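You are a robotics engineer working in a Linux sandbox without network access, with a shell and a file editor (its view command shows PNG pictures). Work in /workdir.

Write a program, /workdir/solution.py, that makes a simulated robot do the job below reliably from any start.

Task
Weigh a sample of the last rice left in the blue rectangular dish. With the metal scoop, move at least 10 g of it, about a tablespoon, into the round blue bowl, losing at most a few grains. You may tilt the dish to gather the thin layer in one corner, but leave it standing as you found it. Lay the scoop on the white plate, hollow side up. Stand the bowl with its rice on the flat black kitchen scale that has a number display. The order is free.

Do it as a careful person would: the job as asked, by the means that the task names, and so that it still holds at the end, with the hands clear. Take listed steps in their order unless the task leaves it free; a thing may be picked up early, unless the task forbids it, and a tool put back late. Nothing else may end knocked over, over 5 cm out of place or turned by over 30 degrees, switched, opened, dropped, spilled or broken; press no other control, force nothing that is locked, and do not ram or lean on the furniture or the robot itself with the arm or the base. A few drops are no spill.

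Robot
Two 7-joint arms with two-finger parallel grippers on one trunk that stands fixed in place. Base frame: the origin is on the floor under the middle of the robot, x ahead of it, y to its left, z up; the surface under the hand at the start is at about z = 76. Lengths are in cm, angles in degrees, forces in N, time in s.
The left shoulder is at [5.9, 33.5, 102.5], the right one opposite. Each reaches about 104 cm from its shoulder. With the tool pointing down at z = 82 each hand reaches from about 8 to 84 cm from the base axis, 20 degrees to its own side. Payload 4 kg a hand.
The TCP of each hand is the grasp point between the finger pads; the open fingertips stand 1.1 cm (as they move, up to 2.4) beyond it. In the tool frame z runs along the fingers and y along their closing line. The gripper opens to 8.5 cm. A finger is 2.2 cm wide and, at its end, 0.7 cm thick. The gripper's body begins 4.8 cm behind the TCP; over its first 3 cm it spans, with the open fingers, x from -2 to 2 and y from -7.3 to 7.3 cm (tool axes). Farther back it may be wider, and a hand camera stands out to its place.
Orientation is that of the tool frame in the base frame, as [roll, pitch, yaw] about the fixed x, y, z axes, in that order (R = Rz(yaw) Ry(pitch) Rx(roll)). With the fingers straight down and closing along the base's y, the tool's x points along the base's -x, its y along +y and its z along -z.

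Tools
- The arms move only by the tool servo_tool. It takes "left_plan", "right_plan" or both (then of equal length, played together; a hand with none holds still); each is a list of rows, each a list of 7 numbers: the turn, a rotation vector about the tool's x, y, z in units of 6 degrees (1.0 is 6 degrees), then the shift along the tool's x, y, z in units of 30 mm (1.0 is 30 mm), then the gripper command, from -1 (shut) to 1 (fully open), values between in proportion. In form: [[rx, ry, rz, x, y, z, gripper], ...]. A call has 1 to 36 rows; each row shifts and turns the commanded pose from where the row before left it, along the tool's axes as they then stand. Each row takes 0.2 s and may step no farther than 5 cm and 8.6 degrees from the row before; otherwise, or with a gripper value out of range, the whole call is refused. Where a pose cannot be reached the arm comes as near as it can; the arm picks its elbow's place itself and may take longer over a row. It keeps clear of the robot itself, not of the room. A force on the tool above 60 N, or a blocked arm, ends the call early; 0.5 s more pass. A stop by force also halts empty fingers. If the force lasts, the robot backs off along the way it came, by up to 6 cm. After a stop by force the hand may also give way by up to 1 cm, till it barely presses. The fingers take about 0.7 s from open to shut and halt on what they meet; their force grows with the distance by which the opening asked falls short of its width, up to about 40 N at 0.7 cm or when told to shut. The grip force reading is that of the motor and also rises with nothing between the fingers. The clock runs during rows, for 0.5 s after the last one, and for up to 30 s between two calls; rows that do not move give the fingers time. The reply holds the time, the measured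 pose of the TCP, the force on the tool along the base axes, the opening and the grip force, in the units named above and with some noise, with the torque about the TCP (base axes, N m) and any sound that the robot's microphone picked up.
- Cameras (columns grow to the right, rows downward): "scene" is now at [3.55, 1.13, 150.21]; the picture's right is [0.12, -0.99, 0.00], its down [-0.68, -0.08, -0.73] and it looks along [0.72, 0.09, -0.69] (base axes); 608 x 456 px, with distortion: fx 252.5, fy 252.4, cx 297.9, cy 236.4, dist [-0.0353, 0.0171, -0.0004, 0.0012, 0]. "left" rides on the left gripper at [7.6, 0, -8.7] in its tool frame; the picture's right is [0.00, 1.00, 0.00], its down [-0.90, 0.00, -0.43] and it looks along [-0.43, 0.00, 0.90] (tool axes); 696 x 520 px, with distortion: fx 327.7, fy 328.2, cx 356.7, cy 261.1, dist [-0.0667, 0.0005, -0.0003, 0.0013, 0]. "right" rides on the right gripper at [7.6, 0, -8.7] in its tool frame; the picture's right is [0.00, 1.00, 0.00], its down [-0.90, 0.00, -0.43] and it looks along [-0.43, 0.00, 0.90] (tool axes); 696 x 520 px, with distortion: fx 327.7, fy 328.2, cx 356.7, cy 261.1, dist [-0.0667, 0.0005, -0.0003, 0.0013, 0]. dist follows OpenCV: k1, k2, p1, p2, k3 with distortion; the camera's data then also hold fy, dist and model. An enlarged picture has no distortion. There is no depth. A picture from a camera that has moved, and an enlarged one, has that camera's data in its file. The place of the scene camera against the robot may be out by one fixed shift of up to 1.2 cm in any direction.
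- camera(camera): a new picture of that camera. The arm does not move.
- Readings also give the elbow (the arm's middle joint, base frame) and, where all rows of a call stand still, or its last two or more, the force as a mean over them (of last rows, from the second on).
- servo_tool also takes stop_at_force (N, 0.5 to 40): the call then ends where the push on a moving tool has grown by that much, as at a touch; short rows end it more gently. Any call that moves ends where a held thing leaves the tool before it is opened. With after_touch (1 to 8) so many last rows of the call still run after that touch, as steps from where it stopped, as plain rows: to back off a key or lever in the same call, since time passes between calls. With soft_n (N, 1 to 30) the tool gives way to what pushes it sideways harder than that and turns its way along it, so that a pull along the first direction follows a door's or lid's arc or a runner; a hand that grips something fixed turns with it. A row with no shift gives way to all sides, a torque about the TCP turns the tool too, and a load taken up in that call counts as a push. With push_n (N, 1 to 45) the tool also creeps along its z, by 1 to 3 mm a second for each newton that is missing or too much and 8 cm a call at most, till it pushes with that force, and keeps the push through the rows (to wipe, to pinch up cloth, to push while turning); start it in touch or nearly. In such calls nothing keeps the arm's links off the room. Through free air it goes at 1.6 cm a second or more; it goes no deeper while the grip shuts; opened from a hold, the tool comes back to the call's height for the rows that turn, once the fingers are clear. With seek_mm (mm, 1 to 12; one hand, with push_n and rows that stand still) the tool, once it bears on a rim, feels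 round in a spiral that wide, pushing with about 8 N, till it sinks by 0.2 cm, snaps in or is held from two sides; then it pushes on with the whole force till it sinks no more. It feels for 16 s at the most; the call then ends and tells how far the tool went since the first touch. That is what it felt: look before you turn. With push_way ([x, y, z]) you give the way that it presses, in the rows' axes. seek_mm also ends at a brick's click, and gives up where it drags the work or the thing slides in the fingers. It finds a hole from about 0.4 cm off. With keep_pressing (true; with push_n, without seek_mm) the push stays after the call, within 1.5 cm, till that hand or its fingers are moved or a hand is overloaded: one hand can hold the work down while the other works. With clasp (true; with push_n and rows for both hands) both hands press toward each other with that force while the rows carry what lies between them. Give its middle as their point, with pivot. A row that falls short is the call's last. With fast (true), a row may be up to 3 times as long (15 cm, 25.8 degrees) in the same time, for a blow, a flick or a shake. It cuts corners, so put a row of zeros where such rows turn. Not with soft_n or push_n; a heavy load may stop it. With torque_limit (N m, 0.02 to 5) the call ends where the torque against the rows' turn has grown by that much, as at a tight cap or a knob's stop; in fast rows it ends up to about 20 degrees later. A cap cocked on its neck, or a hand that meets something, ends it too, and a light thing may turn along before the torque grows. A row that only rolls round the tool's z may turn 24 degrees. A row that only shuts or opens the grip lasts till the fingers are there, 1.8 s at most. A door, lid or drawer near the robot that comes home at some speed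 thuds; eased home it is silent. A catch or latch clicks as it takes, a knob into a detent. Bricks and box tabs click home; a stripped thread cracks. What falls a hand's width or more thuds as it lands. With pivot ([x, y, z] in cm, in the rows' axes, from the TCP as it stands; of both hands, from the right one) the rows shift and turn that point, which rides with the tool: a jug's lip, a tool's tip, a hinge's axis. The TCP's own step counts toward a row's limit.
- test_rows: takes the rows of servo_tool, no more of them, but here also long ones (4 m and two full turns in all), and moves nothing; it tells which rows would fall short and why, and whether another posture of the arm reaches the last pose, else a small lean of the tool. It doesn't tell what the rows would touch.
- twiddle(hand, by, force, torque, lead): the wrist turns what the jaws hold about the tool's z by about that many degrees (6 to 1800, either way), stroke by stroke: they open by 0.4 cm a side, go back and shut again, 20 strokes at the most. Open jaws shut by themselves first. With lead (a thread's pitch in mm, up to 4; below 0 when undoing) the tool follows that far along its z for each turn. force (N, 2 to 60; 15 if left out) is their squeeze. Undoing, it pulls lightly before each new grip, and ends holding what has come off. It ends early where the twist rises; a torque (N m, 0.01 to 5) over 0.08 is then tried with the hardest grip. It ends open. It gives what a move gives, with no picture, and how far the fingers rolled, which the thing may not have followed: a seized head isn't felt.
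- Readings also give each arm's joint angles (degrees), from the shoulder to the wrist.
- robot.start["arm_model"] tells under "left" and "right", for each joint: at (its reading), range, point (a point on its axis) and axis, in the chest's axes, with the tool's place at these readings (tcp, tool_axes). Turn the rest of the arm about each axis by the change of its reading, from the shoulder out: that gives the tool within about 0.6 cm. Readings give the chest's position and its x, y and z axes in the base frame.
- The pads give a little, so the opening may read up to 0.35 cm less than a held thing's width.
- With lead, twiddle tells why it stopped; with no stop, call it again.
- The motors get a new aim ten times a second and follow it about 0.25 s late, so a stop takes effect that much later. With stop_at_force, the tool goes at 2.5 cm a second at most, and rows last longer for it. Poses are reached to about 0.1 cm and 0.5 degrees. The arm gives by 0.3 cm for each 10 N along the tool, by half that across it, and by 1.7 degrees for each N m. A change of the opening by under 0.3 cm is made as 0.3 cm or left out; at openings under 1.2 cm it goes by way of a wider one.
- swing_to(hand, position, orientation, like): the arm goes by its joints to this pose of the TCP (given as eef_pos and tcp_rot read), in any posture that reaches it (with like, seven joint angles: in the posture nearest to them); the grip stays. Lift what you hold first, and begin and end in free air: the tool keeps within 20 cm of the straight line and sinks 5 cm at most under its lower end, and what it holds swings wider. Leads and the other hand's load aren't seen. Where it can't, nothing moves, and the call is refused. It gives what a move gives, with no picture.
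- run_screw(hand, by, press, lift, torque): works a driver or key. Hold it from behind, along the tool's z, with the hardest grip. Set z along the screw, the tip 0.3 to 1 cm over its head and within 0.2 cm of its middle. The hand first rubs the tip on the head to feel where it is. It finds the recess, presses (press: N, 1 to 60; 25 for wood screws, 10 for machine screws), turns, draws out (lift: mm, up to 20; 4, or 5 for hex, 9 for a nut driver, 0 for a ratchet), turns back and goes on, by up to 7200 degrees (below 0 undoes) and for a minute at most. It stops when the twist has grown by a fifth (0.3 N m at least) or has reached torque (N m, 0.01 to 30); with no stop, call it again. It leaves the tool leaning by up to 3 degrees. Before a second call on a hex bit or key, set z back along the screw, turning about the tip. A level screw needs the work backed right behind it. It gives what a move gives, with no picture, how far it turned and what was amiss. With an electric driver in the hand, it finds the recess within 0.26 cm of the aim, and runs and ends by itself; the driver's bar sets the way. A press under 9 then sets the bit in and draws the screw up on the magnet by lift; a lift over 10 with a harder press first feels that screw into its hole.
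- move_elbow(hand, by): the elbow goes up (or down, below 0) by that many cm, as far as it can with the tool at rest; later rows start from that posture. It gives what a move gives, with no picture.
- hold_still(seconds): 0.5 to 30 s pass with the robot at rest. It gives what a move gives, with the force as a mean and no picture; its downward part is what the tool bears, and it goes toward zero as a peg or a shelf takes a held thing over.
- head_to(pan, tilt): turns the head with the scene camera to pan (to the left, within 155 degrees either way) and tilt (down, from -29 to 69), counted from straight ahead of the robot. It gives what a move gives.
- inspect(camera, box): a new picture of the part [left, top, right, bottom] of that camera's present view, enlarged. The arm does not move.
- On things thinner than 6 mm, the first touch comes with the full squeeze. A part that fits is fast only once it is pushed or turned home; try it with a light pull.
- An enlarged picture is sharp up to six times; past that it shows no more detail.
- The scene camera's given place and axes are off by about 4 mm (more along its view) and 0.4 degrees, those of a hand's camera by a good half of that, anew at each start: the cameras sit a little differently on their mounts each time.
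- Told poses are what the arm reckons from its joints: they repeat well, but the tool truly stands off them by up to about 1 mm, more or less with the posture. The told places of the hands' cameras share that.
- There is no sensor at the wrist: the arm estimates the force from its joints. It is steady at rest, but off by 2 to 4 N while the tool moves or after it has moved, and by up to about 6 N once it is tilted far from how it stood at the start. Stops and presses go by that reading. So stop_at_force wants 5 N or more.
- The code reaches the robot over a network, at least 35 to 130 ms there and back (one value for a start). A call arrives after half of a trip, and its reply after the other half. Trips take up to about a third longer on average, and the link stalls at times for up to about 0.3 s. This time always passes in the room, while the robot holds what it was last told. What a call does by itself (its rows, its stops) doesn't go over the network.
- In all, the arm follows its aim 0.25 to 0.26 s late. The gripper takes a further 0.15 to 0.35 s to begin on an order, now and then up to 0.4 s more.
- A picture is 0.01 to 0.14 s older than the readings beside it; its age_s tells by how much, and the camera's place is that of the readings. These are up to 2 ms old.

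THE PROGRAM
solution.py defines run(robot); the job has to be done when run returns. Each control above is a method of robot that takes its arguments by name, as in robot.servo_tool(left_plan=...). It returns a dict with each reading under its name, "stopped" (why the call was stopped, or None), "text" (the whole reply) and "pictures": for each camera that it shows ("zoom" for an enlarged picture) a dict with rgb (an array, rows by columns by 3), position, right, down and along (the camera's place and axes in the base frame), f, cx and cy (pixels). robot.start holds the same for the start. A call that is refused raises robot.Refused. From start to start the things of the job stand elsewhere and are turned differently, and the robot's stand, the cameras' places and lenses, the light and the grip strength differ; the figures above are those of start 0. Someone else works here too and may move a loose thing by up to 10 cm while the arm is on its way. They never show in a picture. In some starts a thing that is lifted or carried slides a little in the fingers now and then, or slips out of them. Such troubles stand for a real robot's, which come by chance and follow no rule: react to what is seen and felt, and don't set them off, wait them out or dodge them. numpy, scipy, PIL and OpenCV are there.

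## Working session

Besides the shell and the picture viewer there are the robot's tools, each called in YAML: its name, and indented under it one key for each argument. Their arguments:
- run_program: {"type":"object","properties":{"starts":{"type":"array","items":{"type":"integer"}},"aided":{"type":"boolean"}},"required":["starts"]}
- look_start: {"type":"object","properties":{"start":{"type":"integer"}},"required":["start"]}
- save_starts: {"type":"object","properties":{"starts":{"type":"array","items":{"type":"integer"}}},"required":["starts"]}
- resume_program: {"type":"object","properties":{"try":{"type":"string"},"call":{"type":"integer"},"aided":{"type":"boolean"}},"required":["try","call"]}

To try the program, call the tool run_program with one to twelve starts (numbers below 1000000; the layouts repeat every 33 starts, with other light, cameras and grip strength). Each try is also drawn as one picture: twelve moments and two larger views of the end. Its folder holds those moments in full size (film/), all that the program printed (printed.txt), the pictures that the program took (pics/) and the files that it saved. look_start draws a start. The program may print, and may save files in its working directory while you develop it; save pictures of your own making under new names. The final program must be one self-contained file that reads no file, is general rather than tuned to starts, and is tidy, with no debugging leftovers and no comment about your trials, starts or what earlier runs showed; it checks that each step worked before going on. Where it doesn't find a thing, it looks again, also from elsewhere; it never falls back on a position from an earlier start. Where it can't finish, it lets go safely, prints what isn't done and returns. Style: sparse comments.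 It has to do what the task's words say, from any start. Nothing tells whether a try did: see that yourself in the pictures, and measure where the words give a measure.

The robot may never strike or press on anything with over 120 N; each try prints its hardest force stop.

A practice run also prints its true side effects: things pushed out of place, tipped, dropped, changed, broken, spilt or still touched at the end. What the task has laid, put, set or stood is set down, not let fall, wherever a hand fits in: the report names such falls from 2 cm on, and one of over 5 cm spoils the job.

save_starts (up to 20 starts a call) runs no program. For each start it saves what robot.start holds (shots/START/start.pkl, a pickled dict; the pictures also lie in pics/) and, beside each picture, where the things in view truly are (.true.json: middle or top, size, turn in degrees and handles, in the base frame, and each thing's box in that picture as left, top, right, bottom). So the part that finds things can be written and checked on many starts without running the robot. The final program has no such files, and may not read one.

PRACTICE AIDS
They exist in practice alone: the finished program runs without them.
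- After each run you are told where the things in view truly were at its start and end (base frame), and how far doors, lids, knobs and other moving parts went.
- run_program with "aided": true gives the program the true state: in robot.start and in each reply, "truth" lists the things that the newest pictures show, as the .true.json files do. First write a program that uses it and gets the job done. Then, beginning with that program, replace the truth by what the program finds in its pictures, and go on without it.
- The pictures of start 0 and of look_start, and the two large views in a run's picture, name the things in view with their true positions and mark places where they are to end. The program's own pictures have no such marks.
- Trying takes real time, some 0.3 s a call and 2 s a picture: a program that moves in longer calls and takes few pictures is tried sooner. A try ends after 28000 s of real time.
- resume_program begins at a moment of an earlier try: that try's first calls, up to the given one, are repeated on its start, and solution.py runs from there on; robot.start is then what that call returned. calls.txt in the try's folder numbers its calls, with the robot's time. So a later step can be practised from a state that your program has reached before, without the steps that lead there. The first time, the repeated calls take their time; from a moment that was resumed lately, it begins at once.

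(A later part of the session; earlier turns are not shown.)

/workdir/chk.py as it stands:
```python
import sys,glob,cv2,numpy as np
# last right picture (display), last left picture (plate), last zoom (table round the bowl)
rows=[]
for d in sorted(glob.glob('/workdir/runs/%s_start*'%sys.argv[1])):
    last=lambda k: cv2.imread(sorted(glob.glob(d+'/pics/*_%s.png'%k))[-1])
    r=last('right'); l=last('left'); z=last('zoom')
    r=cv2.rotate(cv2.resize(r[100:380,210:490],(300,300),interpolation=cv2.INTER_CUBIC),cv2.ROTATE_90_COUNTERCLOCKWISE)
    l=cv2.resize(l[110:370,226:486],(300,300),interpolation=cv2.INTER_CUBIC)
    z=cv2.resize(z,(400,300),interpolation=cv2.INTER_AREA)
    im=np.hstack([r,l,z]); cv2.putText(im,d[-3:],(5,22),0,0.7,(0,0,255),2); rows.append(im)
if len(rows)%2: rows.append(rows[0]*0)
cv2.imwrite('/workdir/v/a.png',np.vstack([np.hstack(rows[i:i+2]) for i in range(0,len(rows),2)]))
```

View /workdir/v/a.png

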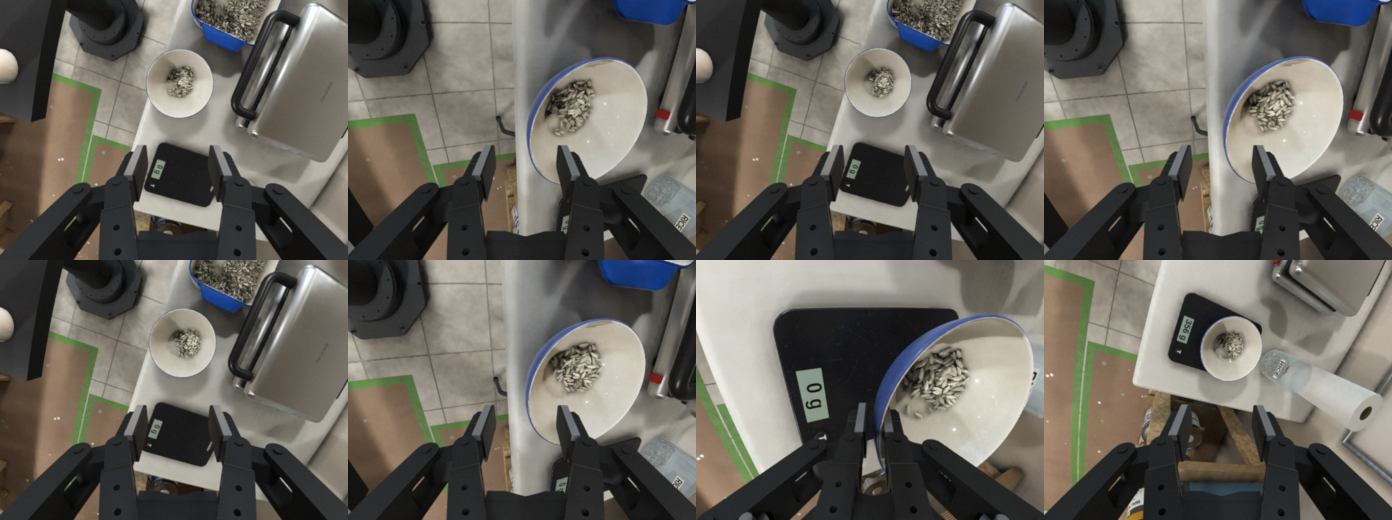

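run_program:
  starts: [326,327,328,329,330,331,332,333,334,335,336,337]

```text
start 326: the program ran to its end; ended at 171 s after 90 calls; force stops 0; side effects: none; picture: runs/036_start326/film.png
truly, at the start (base frame, cm): flour scoop middle [60.0, 27.0, 78.1], turned -180.0 degrees; oven dish middle [59.0, 7.0, 79.0], turned 90.0 degrees; cereal bowl middle [57.8, -22.9, 79.4], turned 0.0 degrees; side plate middle [59.3, 57.2, 77.0], turned -37.0 degrees; kitchen scale pan top [66.6, -41.0, 77.8], turned -90.0 degrees; kitchen scale middle [64.8, -41.0, 76.9], turned -90.0 degrees; kitchen scale tare button middle [56.2, -46.5, 77.9], slid to -0.0 (shut 0.0, open 0.2); sandwich press switch middle [70.7, -18.0, 78.8], turned to -7.0 degrees (shut -7.0, open 7.0); rice tub middle [84.8, -41.0, 82.0], turned -90.0 degrees; sandwich press plate middle [82.1, -7.0, 85.3], turned to -0.0 degrees (shut 0.0, open 100.0); sandwich press middle [84.4, -7.0, 79.4], turned -90.0 degrees; slow cooker heat dial middle [76.1, 41.0, 81.2], turned to 210.0 degrees (shut 210.0, open 0.0)
truly, at the end (base frame, cm): flour scoop middle [56.9, 57.9, 78.9], turned 171.0 degrees; oven dish middle [59.0, 7.0, 79.0], turned 90.0 degrees; cereal bowl middle [67.2, -40.9, 81.2], turned -1.0 degrees; side plate middle [59.3, 57.2, 77.0], turned -37.0 degrees; kitchen scale pan top [66.6, -41.0, 77.8], turned -90.0 degrees; kitchen scale tare button middle [56.2, -46.5, 77.9], slid to -0.0 (shut 0.0, open 0.2); kitchen scale middle [64.8, -41.0, 76.9], turned -90.0 degrees; induction plate heat dial middle [66.6, 81.1, 79.7], turned to 210.0 degrees (shut 210.0, open 0.0); rice tub middle [84.8, -41.0, 82.0], turned -90.0 degrees; sandwich press switch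 middle [70.7, -18.0, 78.8], turned to -7.0 degrees (shut -7.0, open 7.0); slow cooker heat dial middle [76.1, 41.0, 81.2], turned to 210.0 degrees (shut 210.0, open 0.0)
truly, parts that move: kitchen scale tare button slides from 0 (shut) to 2 (open) mm: -0 at the start, -0 to -0 on the way, -0 at the end; sandwich press switch turns from -7 (shut) to 7 (open) degrees: -7 at the start, -7 to -7 on the way, -7 at the end; sandwich press plate turns from 0 (shut) to 100 (open) degrees: -0 at the start, -0 to -0 on the way, -0 at the end; slow cooker heat dial turns from 210 (shut) to 0 (open) degrees: 210 at the start, 210 to 210 on the way, 210 at the end; induction plate heat dial turns from 210 (shut) to 0 (open) degrees: 210 at the start, 210 to 210 on the way, 210 at the end

start 327: the program ran to its end; ended at 123 s after 64 calls; force stops 0; side effects: none; picture: runs/036_start327/film.png
truly, at the start (base frame, cm): flour scoop middle [65.8, 26.4, 78.1], turned 172.0 degrees; oven dish middle [64.0, 2.0, 79.0], turned 90.0 degrees; cereal bowl middle [62.9, -22.9, 79.4], turned 88.0 degrees; side plate middle [70.3, 46.1, 77.0], turned 177.0 degrees; kitchen scale pan top [71.6, -46.0, 77.8], turned -90.0 degrees; kitchen scale tare button middle [61.2, -51.5, 77.9], slid to -0.0 (shut 0.0, open 0.2); sandwich press switch middle [75.7, -23.0, 78.8], turned to -7.0 degrees (shut -7.0, open 7.0); slow cooker heat dial middle [81.1, 36.0, 81.2], turned to 210.0 degrees (shut 210.0, open 0.0); kitchen scale middle [69.8, -46.0, 76.9], turned -90.0 degrees
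truly, at the end (base frame, cm): flour scoop middle [67.6, 46.9, 78.9], turned 169.0 degrees; oven dish middle [64.0, 2.0, 79.0], turned 90.0 degrees; cereal bowl middle [71.7, -46.2, 81.2], turned 90.0 degrees; side plate middle [70.3, 46.1, 77.0], turned 177.0 degrees; kitchen scale pan top [71.6, -46.0, 77.8], turned -90.0 degrees; kitchen scale tare button middle [61.2, -51.5, 77.9], slid to -0.0 (shut 0.0, open 0.2); kitchen scale middle [69.8, -46.0, 76.9], turned -90.0 degrees; slow cooker heat dial middle [81.1, 36.0, 81.2], turned to 210.0 degrees (shut 210.0, open 0.0); induction plate heat dial middle [71.6, 76.1, 79.7], turned to 210.0 degrees (shut 210.0, open 0.0); rice tub middle [89.8, -46.0, 82.0], turned -90.0 degrees
truly, parts that move: kitchen scale tare button slides from 0 (shut) to 2 (open) mm: -0 at the start, -0 to -0 on the way, -0 at the end; sandwich press switch turns from -7 (shut) to 7 (open) degrees: -7 at the start, -7 to -7 on the way, -7 at the end; slow cooker heat dial turns from 210 (shut) to 0 (open) degrees: 210 at the start, 210 to 210 on the way, 210 at the end; sandwich press plate turns from 0 (shut) to 100 (open) degrees: -0 at the start, -0 to -0 on the way, -0 at the end; induction plate heat dial turns from 210 (shut) to 0 (open) degrees: 210 at the start, 210 to 210 on the way, 210 at the end

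start 328: the program ran to its end; ended at 145 s after 75 calls; force stops 0; side effects: none; picture: runs/036_start328/film.png
truly, at the start (base frame, cm): flour scoop middle [61.3, 36.1, 78.1], turned 56.0 degrees; oven dish middle [59.0, 7.0, 79.0], turned 90.0 degrees; cereal bowl middle [53.6, -16.3, 79.4], turned -168.0 degrees; side plate middle [57.8, 59.8, 77.0], turned -1.0 degrees; kitchen scale pan top [66.6, -41.0, 77.8], turned -90.0 degrees; sandwich press switch middle [70.7, -18.0, 78.8], turned to -7.0 degrees (shut -7.0, open 7.0); sandwich press plate middle [82.1, -7.0, 85.3], turned to -0.0 degrees (shut 0.0, open 100.0); sandwich press middle [84.4, -7.0, 79.4], turned -90.0 degrees; kitchen scale middle [64.8, -41.0, 76.9], turned -90.0 degrees; slow cooker heat dial middle [76.1, 41.0, 81.2], turned to 210.0 degrees (shut 210.0, open 0.0); kitchen scale tare button middle [56.2, -46.5, 77.9], slid to -0.0 (shut 0.0, open 0.2)
truly, at the end (base frame, cm): flour scoop middle [55.2, 60.9, 78.9], turned 170.0 degrees; oven dish middle [59.0, 7.0, 79.0], turned 90.0 degrees; cereal bowl middle [66.7, -41.1, 81.2], turned -169.0 degrees; side plate middle [57.8, 59.8, 77.0], turned -1.0 degrees; kitchen scale pan top [66.6, -41.0, 77.8], turned -90.0 degrees; kitchen scale tare button middle [56.2, -46.5, 77.9], slid to -0.0 (shut 0.0, open 0.2); kitchen scale middle [64.8, -41.0, 76.9], turned -90.0 degrees; induction plate heat dial middle [66.7, 81.0, 79.7], turned to 210.0 degrees (shut 210.0, open 0.0); rice tub middle [84.8, -41.0, 82.0], turned -90.0 degrees; sandwich press switch middle [70.7, -18.0, 78.8], turned to -7.0 degrees (shut -7.0, open 7.0)
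truly, parts that move: sandwich press switch turns from -7 (shut) to 7 (open) degrees: -7 at the start, -7 to -7 on the way, -7 at the end; sandwich press plate turns from 0 (shut) to 100 (open) degrees: -0 at the start, -0 to -0 on the way, -0 at the end; slow cooker heat dial turns from 210 (shut) to 0 (open) degrees: 210 at the start, 210 to 210 on the way, 210 at the end; kitchen scale tare button slides from 0 (shut) to 2 (open) mm: -0 at the start, -0 to -0 on the way, -0 at the end; induction plate heat dial turns from 210 (shut) to 0 (open) degrees: 210 at the start, 210 to 210 on the way, 210 at the end

start 329: the program ran to its end; ended at 149 s after 83 calls; force stops 0; side effects: none; picture: runs/036_start329/film.png
truly, at the start (base frame, cm): flour scoop middle [59.1, 22.1, 78.1], turned 11.0 degrees; oven dish middle [59.0, 2.0, 79.0], turned 90.0 degrees; cereal bowl middle [62.0, -19.7, 79.4], turned 0.0 degrees; side plate middle [59.1, 52.7, 77.0], turned -125.0 degrees; kitchen scale pan top [66.6, -46.0, 77.8], turned -90.0 degrees; slow cooker heat dial middle [76.1, 36.0, 81.2], turned to 210.0 degrees (shut 210.0, open 0.0); kitchen scale middle [64.8, -46.0, 76.9], turned -90.0 degrees; kitchen scale tare button middle [56.2, -51.5, 77.9], slid to -0.0 (shut 0.0, open 0.2); sandwich press plate middle [82.1, -12.0, 85.3], turned to -0.0 degrees (shut 0.0, open 100.0); slow cooker lid middle [89.1, 36.0, 96.5], turned -90.0 degrees; sandwich press middle [84.4, -12.0, 79.4], turned -90.0 degrees; slow cooker middle [89.1, 36.0, 85.0], turned -90.0 degrees
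truly, at the end (base frame, cm): flour scoop middle [56.6, 54.1, 78.9], turned 160.0 degrees; oven dish middle [59.0, 2.0, 79.0], turned 90.0 degrees; cereal bowl middle [66.8, -46.1, 81.2], turned -2.0 degrees; side plate middle [59.1, 52.7, 77.0], turned -125.0 degrees; kitchen scale pan top [66.6, -46.0, 77.8], turned -90.0 degrees; kitchen scale tare button middle [56.2, -51.5, 77.9], slid to -0.0 (shut 0.0, open 0.2); kitchen scale middle [64.8, -46.0, 76.9], turned -90.0 degrees; induction plate heat dial middle [66.6, 76.1, 79.7], turned to 210.0 degrees (shut 210.0, open 0.0); rice tub middle [84.8, -46.0, 82.0], turned -90.0 degrees; sandwich press switch middle [70.7, -23.0, 78.8], turned to -7.0 degrees (shut -7.0, open 7.0)
truly, parts that move: slow cooker heat dial turns from 210 (shut) to 0 (open) degrees: 210 at the start, 210 to 210 on the way, 210 at the end; kitchen scale tare button slides from 0 (shut) to 2 (open) mm: -0 at the start, -0 to -0 on the way, -0 at the end; sandwich press plate turns from 0 (shut) to 100 (open) degrees: -0 at the start, -0 to -0 on the way, -0 at the end; sandwich press switch turns from -7 (shut) to 7 (open) degrees: -7 at the start, -7 to -7 on the way, -7 at the end; induction plate heat dial turns from 210 (shut) to 0 (open) degrees: 210 at the start, 210 to 210 on the way, 210 at the end

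start 330: the program ran to its end; ended at 124 s after 64 calls; force stops 0; side effects: none; picture: runs/036_start330/film.png
truly, at the start (base frame, cm): flour scoop middle [61.8, 31.4, 78.1], turned -165.0 degrees; oven dish middle [59.0, 7.0, 79.0], turned 90.0 degrees; cereal bowl middle [55.5, -20.1, 79.4], turned 74.0 degrees; side plate middle [62.5, 54.8, 77.0], turned -80.0 degrees; kitchen scale pan top [66.6, -41.0, 77.8], turned -90.0 degrees; sandwich press switch middle [70.7, -18.0, 78.8], turned to -7.0 degrees (shut -7.0, open 7.0); kitchen scale middle [64.8, -41.0, 76.9], turned -90.0 degrees; kitchen scale tare button middle [56.2, -46.5, 77.9], slid to -0.0 (shut 0.0, open 0.2); sandwich press plate middle [82.1, -7.0, 85.3], turned to -0.0 degrees (shut 0.0, open 100.0); slow cooker heat dial middle [76.1, 41.0, 81.2], turned to 210.0 degrees (shut 210.0, open 0.0); sandwich press middle [84.4, -7.0, 79.4], turned -90.0 degrees; rice tub middle [84.8, -41.0, 82.0], turned -90.0 degrees
truly, at the end (base frame, cm): flour scoop middle [60.5, 56.1, 78.9], turned 161.0 degrees; oven dish middle [59.0, 6.9, 79.0], turned 90.0 degrees; cereal bowl middle [66.7, -40.9, 81.2], turned 75.0 degrees; side plate middle [62.5, 54.7, 77.0], turned -80.0 degrees; kitchen scale pan top [66.6, -41.0, 77.8], turned -90.0 degrees; kitchen scale tare button middle [56.2, -46.5, 77.9], slid to -0.0 (shut 0.0, open 0.2); kitchen scale middle [64.8, -41.0, 76.9], turned -90.0 degrees; rice tub middle [84.8, -41.0, 82.0], turned -90.0 degrees; induction plate heat dial middle [66.7, 81.0, 79.7], turned to 210.0 degrees (shut 210.0, open 0.0); slow cooker heat dial middle [76.1, 41.0, 81.2], turned to 210.0 degrees (shut 210.0, open 0.0); sandwich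 press switch middle [70.7, -18.0, 78.8], turned to -7.0 degrees (shut -7.0, open 7.0)
truly, parts that move: sandwich press switch turns from -7 (shut) to 7 (open) degrees: -7 at the start, -7 to -7 on the way, -7 at the end; kitchen scale tare button slides from 0 (shut) to 2 (open) mm: -0 at the start, -0 to -0 on the way, -0 at the end; sandwich press plate turns from 0 (shut) to 100 (open) degrees: -0 at the start, -0 to -0 on the way, -0 at the end; slow cooker heat dial turns from 210 (shut) to 0 (open) degrees: 210 at the start, 210 to 210 on the way, 210 at the end; induction plate heat dial turns from 210 (shut) to 0 (open) degrees: 210 at the start, 210 to 210 on the way, 210 at the end

start 331: the program ran to its end; ended at 153 s after 76 calls; force stops 0; side effects: none; picture: runs/036_start331/film.png
truly, at the start (base frame, cm): flour scoop middle [65.0, 30.8, 78.1], turned 2.0 degrees; oven dish middle [59.0, 12.0, 79.0], turned 90.0 degrees; cereal bowl middle [53.8, -12.1, 79.4], turned 1.0 degrees; side plate middle [60.5, 54.4, 77.0], turned -17.0 degrees; kitchen scale pan top [66.6, -36.0, 77.8], turned -90.0 degrees; sandwich press switch middle [70.7, -13.0, 78.8], turned to -7.0 degrees (shut -7.0, open 7.0); kitchen scale tare button middle [56.2, -41.5, 77.9], slid to -0.0 (shut 0.0, open 0.2); kitchen scale middle [64.8, -36.0, 76.9], turned -90.0 degrees; slow cooker heat dial middle [76.1, 46.0, 81.2], turned to 210.0 degrees (shut 210.0, open 0.0)
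truly, at the end (base frame, cm): flour scoop middle [58.0, 56.0, 78.9], turned 159.0 degrees; oven dish middle [59.0, 12.0, 79.0], turned 90.0 degrees; cereal bowl middle [66.7, -36.0, 81.2], turned 2.0 degrees; side plate middle [60.5, 54.4, 77.0], turned -17.0 degrees; kitchen scale pan top [66.6, -36.0, 77.8], turned -90.0 degrees; kitchen scale tare button middle [56.2, -41.5, 77.9], slid to -0.0 (shut 0.0, open 0.2); kitchen scale middle [64.8, -36.0, 76.9], turned -90.0 degrees; rice tub middle [84.8, -36.0, 82.0], turned -90.0 degrees; slow cooker heat dial middle [76.1, 46.0, 81.2], turned to 210.0 degrees (shut 210.0, open 0.0); induction plate heat dial middle [66.7, 86.0, 79.7], turned to 210.0 degrees (shut 210.0, open 0.0); sandwich press switch middle [70.7, -13.0, 78.8], turned to -7.0 degrees (shut -7.0, open 7.0); slow cooker lid middle [89.1, 46.0, 96.5], turned -90.0 degrees
truly, parts that move: sandwich press switch turns from -7 (shut) to 7 (open) degrees: -7 at the start, -7 to -7 on the way, -7 at the end; kitchen scale tare button slides from 0 (shut) to 2 (open) mm: -0 at the start, -0 to -0 on the way, -0 at the end; slow cooker heat dial turns from 210 (shut) to 0 (open) degrees: 210 at the start, 210 to 210 on the way, 210 at the end; sandwich press plate turns from 0 (shut) to 100 (open) degrees: -0 at the start, -0 to -0 on the way, -0 at the end; induction plate heat dial turns from 210 (shut) to 0 (open) degrees: 210 at the start, 210 to 210 on the way, 210 at the end

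start 332: the program ran to its end; ended at 185 s after 87 calls; force stops 0; side effects: none; picture: runs/036_start332/film.png
truly, at the start (base frame, cm): flour scoop middle [63.1, 33.6, 78.1], turned -69.0 degrees; oven dish middle [59.0, 7.0, 79.0], turned 90.0 degrees; cereal bowl middle [55.1, -21.6, 79.4], turned 167.0 degrees; side plate middle [63.2, 58.3, 77.0], turned 86.0 degrees; kitchen scale pan top [66.6, -41.0, 77.8], turned -90.0 degrees; slow cooker heat dial middle [76.1, 41.0, 81.2], turned to 210.0 degrees (shut 210.0, open 0.0); sandwich press switch middle [70.7, -18.0, 78.8], turned to -7.0 degrees (shut -7.0, open 7.0); kitchen scale tare button middle [56.2, -46.5, 77.9], slid to -0.0 (shut 0.0, open 0.2); kitchen scale middle [64.8, -41.0, 76.9], turned -90.0 degrees; slow cooker lid middle [89.1, 41.0, 96.5], turned -90.0 degrees
truly, at the end (base frame, cm): flour scoop middle [60.8, 59.1, 78.9], turned 171.0 degrees; oven dish middle [59.0, 7.0, 79.0], turned 90.0 degrees; cereal bowl middle [66.7, -41.0, 81.2], turned 169.0 degrees; side plate middle [63.2, 58.3, 77.0], turned 86.0 degrees; kitchen scale pan top [66.6, -41.0, 77.8], turned -90.0 degrees; kitchen scale tare button middle [56.2, -46.5, 77.9], slid to -0.0 (shut 0.0, open 0.2); kitchen scale middle [64.8, -41.0, 76.9], turned -90.0 degrees; induction plate heat dial middle [66.7, 81.0, 79.7], turned to 210.0 degrees (shut 210.0, open 0.0); rice tub middle [84.8, -41.0, 82.0], turned -90.0 degrees; sandwich press switch middle [70.7, -18.0, 78.8], turned to -7.0 degrees (shut -7.0, open 7.0); slow cooker heat dial middle [76.1, 41.0, 81.2], turned to 210.0 degrees (shut 210.0, open 0.0)
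truly, parts that move: slow cooker heat dial turns from 210 (shut) to 0 (open) degrees: 210 at the start, 210 to 210 on the way, 210 at the end; sandwich press switch turns from -7 (shut) to 7 (open) degrees: -7 at the start, -7 to -7 on the way, -7 at the end; kitchen scale tare button slides from 0 (shut) to 2 (open) mm: -0 at the start, -0 to -0 on the way, -0 at the end; sandwich press plate turns from 0 (shut) to 100 (open) degrees: -0 at the start, -0 to -0 on the way, -0 at the end; induction plate heat dial turns from 210 (shut) to 0 (open) degrees: 210 at the start, 210 to 210 on the way, 210 at the end
Setback: a move was stopped (stopped in row 4 (left hand): the held thing left the tool; the commanded pose is now the measured one).

start 333: the program ran to its end; ended at 130 s after 64 calls; force stops 0; side effects: none; picture: runs/036_start333/film.png
truly, at the start (base frame, cm): flour scoop middle [60.0, 22.0, 78.1], turned 180.0 degrees; oven dish middle [59.0, 2.0, 79.0], turned 90.0 degrees; cereal bowl middle [60.0, -23.0, 79.4], turned -87.0 degrees; side plate middle [58.9, 45.7, 77.0], turned -168.0 degrees; kitchen scale pan top [66.6, -46.0, 77.8], turned -90.0 degrees; sandwich press plate middle [82.1, -12.0, 85.3], turned to -0.0 degrees (shut 0.0, open 100.0); slow cooker heat dial middle [76.1, 36.0, 81.2], turned to 210.0 degrees (shut 210.0, open 0.0); kitchen scale middle [64.8, -46.0, 76.9], turned -90.0 degrees; kitchen scale tare button middle [56.2, -51.5, 77.9], slid to -0.0 (shut 0.0, open 0.2); sandwich press middle [84.4, -12.0, 79.4], turned -90.0 degrees; slow cooker lid middle [89.1, 36.0, 96.5], turned -90.0 degrees
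truly, at the end (base frame, cm): flour scoop middle [57.1, 47.6, 78.9], turned 150.0 degrees; oven dish middle [59.0, 2.0, 79.0], turned 90.0 degrees; cereal bowl middle [67.0, -46.2, 81.2], turned -85.0 degrees; side plate middle [58.9, 45.7, 77.0], turned -168.0 degrees; kitchen scale pan top [66.6, -46.0, 77.8], turned -90.0 degrees; kitchen scale tare button middle [56.2, -51.5, 77.9], slid to -0.0 (shut 0.0, open 0.2); kitchen scale middle [64.8, -46.0, 76.9], turned -90.0 degrees; induction plate heat dial middle [66.7, 76.0, 79.7], turned to 210.0 degrees (shut 210.0, open 0.0); rice tub middle [84.8, -46.0, 82.0], turned -90.0 degrees; slow cooker heat dial middle [76.1, 36.0, 81.2], turned to 210.0 degrees (shut 210.0, open 0.0); sandwich press switch middle [70.7, -23.0, 78.8], turned to -7.0 degrees (shut -7.0, open 7.0); slow cooker lid middle [89.1, 36.0, 96.5], turned -90.0 degrees
truly, parts that move: sandwich press plate turns from 0 (shut) to 100 (open) degrees: -0 at the start, -0 to -0 on the way, -0 at the end; slow cooker heat dial turns from 210 (shut) to 0 (open) degrees: 210 at the start, 210 to 210 on the way, 210 at the end; kitchen scale tare button slides from 0 (shut) to 2 (open) mm: -0 at the start, -0 to -0 on the way, -0 at the end; sandwich press switch turns from -7 (shut) to 7 (open) degrees: -7 at the start, -7 to -7 on the way, -7 at the end; induction plate heat dial turns from 210 (shut) to 0 (open) degrees: 210 at the start, 210 to 210 on the way, 210 at the end

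start 334: the program ran to its end; ended at 132 s after 64 calls; force stops 0; side effects: none; picture: runs/036_start334/film.png
truly, at the start (base frame, cm): flour scoop middle [70.0, 17.0, 78.1], turned 180.0 degrees; oven dish middle [67.1, -4.4, 79.0], turned 82.0 degrees; cereal bowl middle [66.0, -31.7, 79.4], turned 9.0 degrees; side plate middle [74.1, 37.8, 77.0], turned 92.0 degrees; kitchen scale pan top [76.6, -51.0, 77.8], turned -90.0 degrees; sandwich press switch middle [80.7, -28.0, 78.8], turned to -7.0 degrees (shut -7.0, open 7.0); kitchen scale tare button middle [66.2, -56.5, 77.9], slid to -0.0 (shut 0.0, open 0.2); kitchen scale middle [74.8, -51.0, 76.9], turned -90.0 degrees
truly, at the end (base frame, cm): flour scoop middle [71.8, 39.1, 78.9], turned 161.0 degrees; oven dish middle [67.1, -4.4, 79.0], turned 82.0 degrees; cereal bowl middle [76.9, -51.0, 81.2], turned 10.0 degrees; side plate middle [74.1, 37.8, 77.0], turned 92.0 degrees; kitchen scale pan top [76.6, -51.0, 77.8], turned -90.0 degrees; kitchen scale tare button middle [66.2, -56.5, 77.9], slid to -0.0 (shut 0.0, open 0.2); kitchen scale middle [74.8, -51.0, 76.9], turned -90.0 degrees; slow cooker heat dial middle [86.1, 31.0, 81.2], turned to 210.0 degrees (shut 210.0, open 0.0)
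truly, parts that move: sandwich press switch turns from -7 (shut) to 7 (open) degrees: -7 at the start, -7 to -7 on the way, -7 at the end; kitchen scale tare button slides from 0 (shut) to 2 (open) mm: -0 at the start, -0 to -0 on the way, -0 at the end; slow cooker heat dial turns from 210 (shut) to 0 (open) degrees: 210 at the start, 210 to 210 on the way, 210 at the end; sandwich press plate turns from 0 (shut) to 100 (open) degrees: -0 at the start, -0 to -0 on the way, -0 at the end; induction plate heat dial turns from 210 (shut) to 0 (open) degrees: 210 at the start, 210 to 210 on the way, 210 at the end

start 335: the program ran to its end; ended at 168 s after 87 calls; force stops 0; side effects: none; picture: runs/036_start335/film.png
truly, at the start (base frame, cm): flour scoop middle [63.8, 29.3, 78.1], turned 25.0 degrees; oven dish middle [59.0, 7.0, 79.0], turned 90.0 degrees; cereal bowl middle [61.8, -22.2, 79.4], turned -175.0 degrees; side plate middle [60.2, 56.0, 77.0], turned 50.0 degrees; kitchen scale pan top [66.6, -41.0, 77.8], turned -90.0 degrees; slow cooker heat dial middle [76.1, 41.0, 81.2], turned to 210.0 degrees (shut 210.0, open 0.0); sandwich press plate middle [82.1, -7.0, 85.3], turned to -0.0 degrees (shut 0.0, open 100.0); slow cooker lid middle [89.1, 41.0, 96.5], turned -90.0 degrees; kitchen scale middle [64.8, -41.0, 76.9], turned -90.0 degrees; kitchen scale tare button middle [56.2, -46.5, 77.9], slid to -0.0 (shut 0.0, open 0.2)
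truly, at the end (base frame, cm): flour scoop middle [57.7, 56.9, 78.9], turned 170.0 degrees; oven dish middle [59.0, 7.0, 79.0], turned 90.0 degrees; cereal bowl middle [66.9, -41.0, 81.2], turned -175.0 degrees; side plate middle [60.2, 56.0, 77.0], turned 50.0 degrees; kitchen scale pan top [66.6, -41.0, 77.8], turned -90.0 degrees; kitchen scale tare button middle [56.2, -46.5, 77.9], slid to -0.0 (shut 0.0, open 0.2); kitchen scale middle [64.8, -41.0, 76.9], turned -90.0 degrees; rice tub middle [84.8, -41.0, 82.0], turned -90.0 degrees; induction plate heat dial middle [66.6, 81.1, 79.7], turned to 210.0 degrees (shut 210.0, open 0.0); slow cooker heat dial middle [76.1, 41.0, 81.2], turned to 210.0 degrees (shut 210.0, open 0.0); sandwich press switch middle [70.7, -18.0, 78.8], turned to -7.0 degrees (shut -7.0, open 7.0)
truly, parts that move: slow cooker heat dial turns from 210 (shut) to 0 (open) degrees: 210 at the start, 210 to 210 on the way, 210 at the end; sandwich press plate turns from 0 (shut) to 100 (open) degrees: -0 at the start, -0 to -0 on the way, -0 at the end; kitchen scale tare button slides from 0 (shut) to 2 (open) mm: -0 at the start, -0 to -0 on the way, -0 at the end; sandwich press switch turns from -7 (shut) to 7 (open) degrees: -7 at the start, -7 to -7 on the way, -7 at the end; induction plate heat dial turns from 210 (shut) to 0 (open) degrees: 210 at the start, 210 to 210 on the way, 210 at the end
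Setback: a move was stopped (stopped in row 4 (left hand): the held thing left the tool; the commanded pose is now the measured one).

start 336: the program ran to its end; ended at 177 s after 93 calls; force stops 0; side effects: none; picture: runs/036_start336/film.png
truly, at the start (base frame, cm): flour scoop middle [60.0, 27.0, 78.1], turned -180.0 degrees; oven dish middle [59.0, 7.0, 79.0], turned 90.0 degrees; cereal bowl middle [60.9, -23.0, 79.4], turned 84.0 degrees; side plate middle [64.5, 45.2, 77.0], turned -5.0 degrees; kitchen scale pan top [66.6, -41.0, 77.8], turned -90.0 degrees; sandwich press switch middle [70.7, -18.0, 78.8], turned to -7.0 degrees (shut -7.0, open 7.0); kitchen scale tare button middle [56.2, -46.5, 77.9], slid to -0.0 (shut 0.0, open 0.2); kitchen scale middle [64.8, -41.0, 76.9], turned -90.0 degrees; sandwich press plate middle [82.1, -7.0, 85.3], turned to -0.0 degrees (shut 0.0, open 100.0)
truly, at the end (base frame, cm): flour scoop middle [62.0, 46.7, 78.9], turned 160.0 degrees; oven dish middle [59.0, 7.0, 79.0], turned 90.0 degrees; cereal bowl middle [66.9, -41.1, 81.2], turned 85.0 degrees; side plate middle [64.5, 45.2, 77.0], turned -5.0 degrees; kitchen scale pan top [66.6, -41.0, 77.8], turned -90.0 degrees; kitchen scale tare button middle [56.2, -46.5, 77.9], slid to -0.0 (shut 0.0, open 0.2); kitchen scale middle [64.8, -41.0, 76.9], turned -90.0 degrees; slow cooker heat dial middle [76.1, 41.0, 81.2], turned to 210.0 degrees (shut 210.0, open 0.0); rice tub middle [84.8, -41.0, 82.0], turned -90.0 degrees; slow cooker lid middle [89.1, 41.0, 96.5], turned -90.0 degrees; sandwich press switch middle [70.7, -18.0, 78.8], turned to -7.0 degrees (shut -7.0, open 7.0)
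truly, parts that move: sandwich press switch turns from -7 (shut) to 7 (open) degrees: -7 at the start, -7 to -7 on the way, -7 at the end; kitchen scale tare button slides from 0 (shut) to 2 (open) mm: -0 at the start, -0 to -0 on the way, -0 at the end; sandwich press plate turns from 0 (shut) to 100 (open) degrees: -0 at the start, -0 to -0 on the way, -0 at the end; slow cooker heat dial turns from 210 (shut) to 0 (open) degrees: 210 at the start, 210 to 210 on the way, 210 at the end; induction plate heat dial turns from 210 (shut) to 0 (open) degrees: 210 at the start, 210 to 210 on the way, 210 at the end
Setback: a pose was out of reach.

start 337: the program ran to its end; ended at 154 s after 77 calls; force stops 0; side effects: none; picture: runs/036_start337/film.png
truly, at the start (base frame, cm): flour scoop middle [60.0, 22.0, 78.1], turned 180.0 degrees; oven dish middle [59.0, 2.0, 79.0], turned 90.0 degrees; cereal bowl middle [53.1, -20.6, 79.4], turned 180.0 degrees; side plate middle [58.9, 53.0, 77.0], turned 168.0 degrees; kitchen scale pan top [66.6, -46.0, 77.8], turned -90.0 degrees; sandwich press switch middle [70.7, -23.0, 78.8], turned to -7.0 degrees (shut -7.0, open 7.0); slow cooker heat dial middle [76.1, 36.0, 81.2], turned to 210.0 degrees (shut 210.0, open 0.0); sandwich press plate middle [82.1, -12.0, 85.3], turned to -0.0 degrees (shut 0.0, open 100.0); kitchen scale middle [64.8, -46.0, 76.9], turned -90.0 degrees; kitchen scale tare button middle [56.2, -51.5, 77.9], slid to -0.0 (shut 0.0, open 0.2); slow cooker lid middle [89.1, 36.0, 96.5], turned -90.0 degrees; sandwich press middle [84.4, -12.0, 79.4], turned -90.0 degrees
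truly, at the end (base frame, cm): flour scoop middle [56.6, 54.7, 78.9], turned 161.0 degrees; oven dish middle [59.0, 2.0, 79.0], turned 90.0 degrees; cereal bowl middle [66.8, -46.2, 81.2], turned -179.0 degrees; side plate middle [58.9, 53.0, 77.0], turned 168.0 degrees; kitchen scale pan top [66.6, -46.0, 77.8], turned -90.0 degrees; kitchen scale tare button middle [56.2, -51.5, 77.9], slid to -0.0 (shut 0.0, open 0.2); kitchen scale middle [64.8, -46.0, 76.9], turned -90.0 degrees; induction plate heat dial middle [66.7, 76.0, 79.7], turned to 210.0 degrees (shut 210.0, open 0.0); rice tub middle [84.8, -46.0, 82.0], turned -90.0 degrees; sandwich press switch middle [70.7, -23.0, 78.8], turned to -7.0 degrees (shut -7.0, open 7.0)
truly, parts that move: sandwich press switch turns from -7 (shut) to 7 (open) degrees: -7 at the start, -7 to -7 on the way, -7 at the end; slow cooker heat dial turns from 210 (shut) to 0 (open) degrees: 210 at the start, 210 to 210 on the way, 210 at the end; sandwich press plate turns from 0 (shut) to 100 (open) degrees: -0 at the start, -0 to -0 on the way, -0 at the end; kitchen scale tare button slides from 0 (shut) to 2 (open) mm: -0 at the start, -0 to -0 on the way, -0 at the end; induction plate heat dial turns from 210 (shut) to 0 (open) degrees: 210 at the start, 210 to 210 on the way, 210 at the end
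Setback: a move was stopped (stopped in row 4 (left hand): the held thing left the tool; the commanded pose is now the measured one).
```

```bash
cd /workdir && md5sum solution.py && python3 chk.py 036
```

```text
4a0ceb4e179bb0da3f463a339b23e476  solution.py
```

View /workdir/v/a.png

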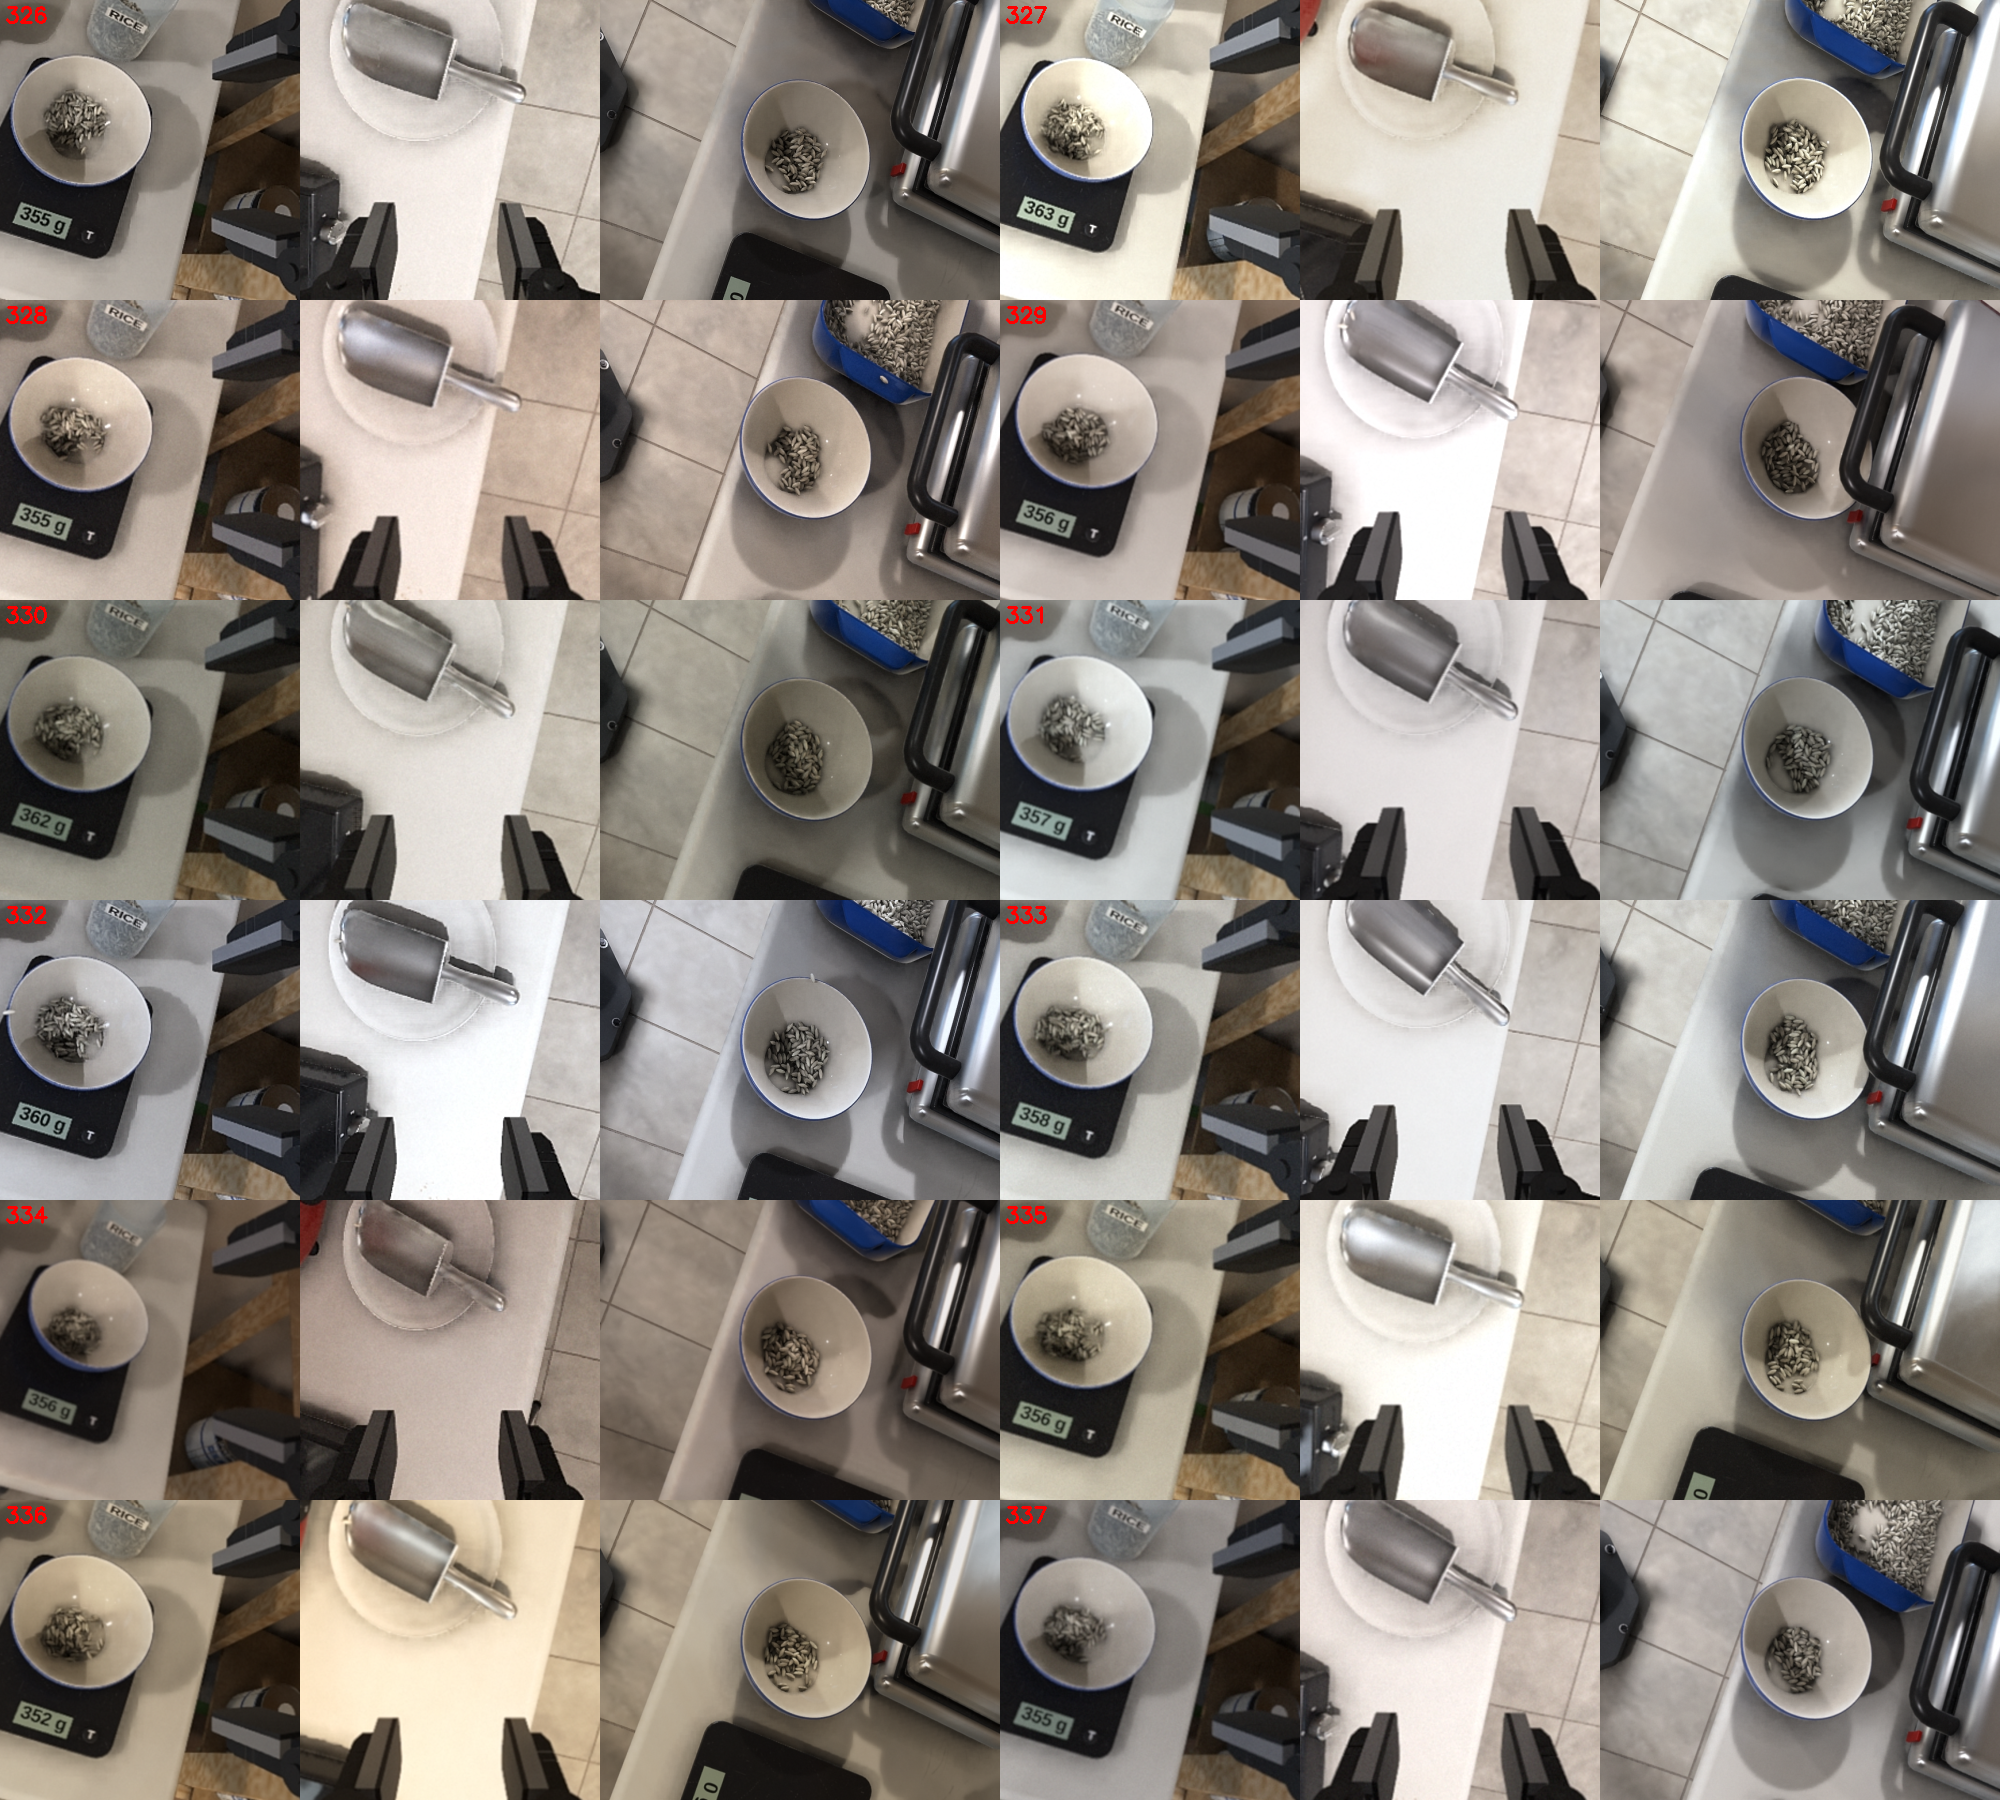

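```bash
cd /workdir && cat chk.py && ls && ls -d */036* 2>/dev/null
```

```text
import sys,glob,cv2,numpy as np
# last right picture (display), last left picture (plate), last zoom (table round the bowl)
rows=[]
for d in sorted(glob.glob('/workdir/runs/%s_start*'%sys.argv[1])):
    last=lambda k: cv2.imread(sorted(glob.glob(d+'/pics/*_%s.png'%k))[-1])
    r=last('right'); l=last('left'); z=last('zoom')
    r=cv2.rotate(cv2.resize(r[100:380,210:490],(300,300),interpolation=cv2.INTER_CUBIC),cv2.ROTATE_90_COUNTERCLOCKWISE)
    l=cv2.resize(l[110:370,226:486],(300,300),interpolation=cv2.INTER_CUBIC)
    z=cv2.resize(z,(400,300),interpolation=cv2.INTER_AREA)
    im=np.hstack([r,l,z]); cv2.putText(im,d[-3:],(5,22),0,0.7,(0,0,255),2); rows.append(im)
if len(rows)%2: rows.append(rows[0]*0)
cv2.imwrite('/workdir/v/a.png',np.vstack([np.hstack(rows[i:i+2]) for i in range(0,len(rows),2)]))
__pycache__
bak020
bak021
bak022
bak024
bak025
bak026
bak029
bak030
body.py
build.sh
cal.py
chk.py
cm.py
cz.py
d1.txt
d2.txt
data.py
dry.py
dry27.txt
dry28.txt
dryall.sh
e1.py
e2.py
e27.py
e28.py
e3.py
ed1.py
ends.py
exp1.py
final_candidate1.py
final_candidate2.py
fitscoop.py
geo.py
gl.py
gs.py
indish.pkl
kin.py
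lg.sh
lib0.py
mont.py
moves.py
p_dev.py
p_head.py
p_job.py
p_move.py
p_see.py
p_things.py
pics
pl.py
rows_of.py
runs
scoop_s.npy
scoopm.py
shots
slips.py
solution.py
start0
summ.py
t1.py
t10.py
t11.py
t12.py
t13.py
t14.py
t15.py
t16.py
t17.py
t18.pkl
t18.py
t19.py
t2.py
t20.py
t27.py
t28.py
t3.py
t4.py
t5.py
t6.py
t7.py
t8.py
t9.pkl
t9.py
thand.py
tr.py
treg.py
tsee.py
v
v1.py
v2.py
v3.py
var28.py
x1.py
x2.py
x3.py
x4.py
x5.py
runs/036_start326
runs/036_start327
runs/036_start328
runs/036_start329
runs/036_start330
runs/036_start331
runs/036_start332
runs/036_start333
runs/036_start334
runs/036_start335
runs/036_start336
runs/036_start337
```

```bash
cd /workdir && for d in runs/035_start* runs/036_start*; do echo "== $d"; cat $d/printed.txt; done; ls runs/036_start332
```

```text
== runs/035_start314
Setback: a move was stopped (stopped in row 4 (left hand): the held thing left the tool; the commanded pose is now the measured one).
== runs/035_start315
== runs/035_start316
== runs/035_start317
== runs/035_start318
== runs/035_start319
== runs/035_start320
== runs/035_start321
== runs/035_start322
== runs/035_start323
== runs/035_start324
== runs/035_start325
Setback: a move was stopped (stopped in row 5 (left hand): the held thing left the tool; the commanded pose is now the measured one).
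Setback: a pose was out of reach.
Setback: a move was stopped (stopped in row 4 (left hand): the held thing left the tool; the commanded pose is now the measured one).
== runs/036_start326
== runs/036_start327
== runs/036_start328
== runs/036_start329
== runs/036_start330
== runs/036_start331
== runs/036_start332
Setback: a move was stopped (stopped in row 4 (left hand): the held thing left the tool; the commanded pose is now the measured one).
== runs/036_start333
== runs/036_start334
== runs/036_start335
Setback: a move was stopped (stopped in row 4 (left hand): the held thing left the tool; the commanded pose is now the measured one).
== runs/036_start336
Setback: a pose was out of reach.
== runs/036_start337
Setback: a move was stopped (stopped in row 4 (left hand): the held thing left the tool; the commanded pose is now the measured one).
calls.txt
film
film.png
pics
printed.txt
solution.py
```

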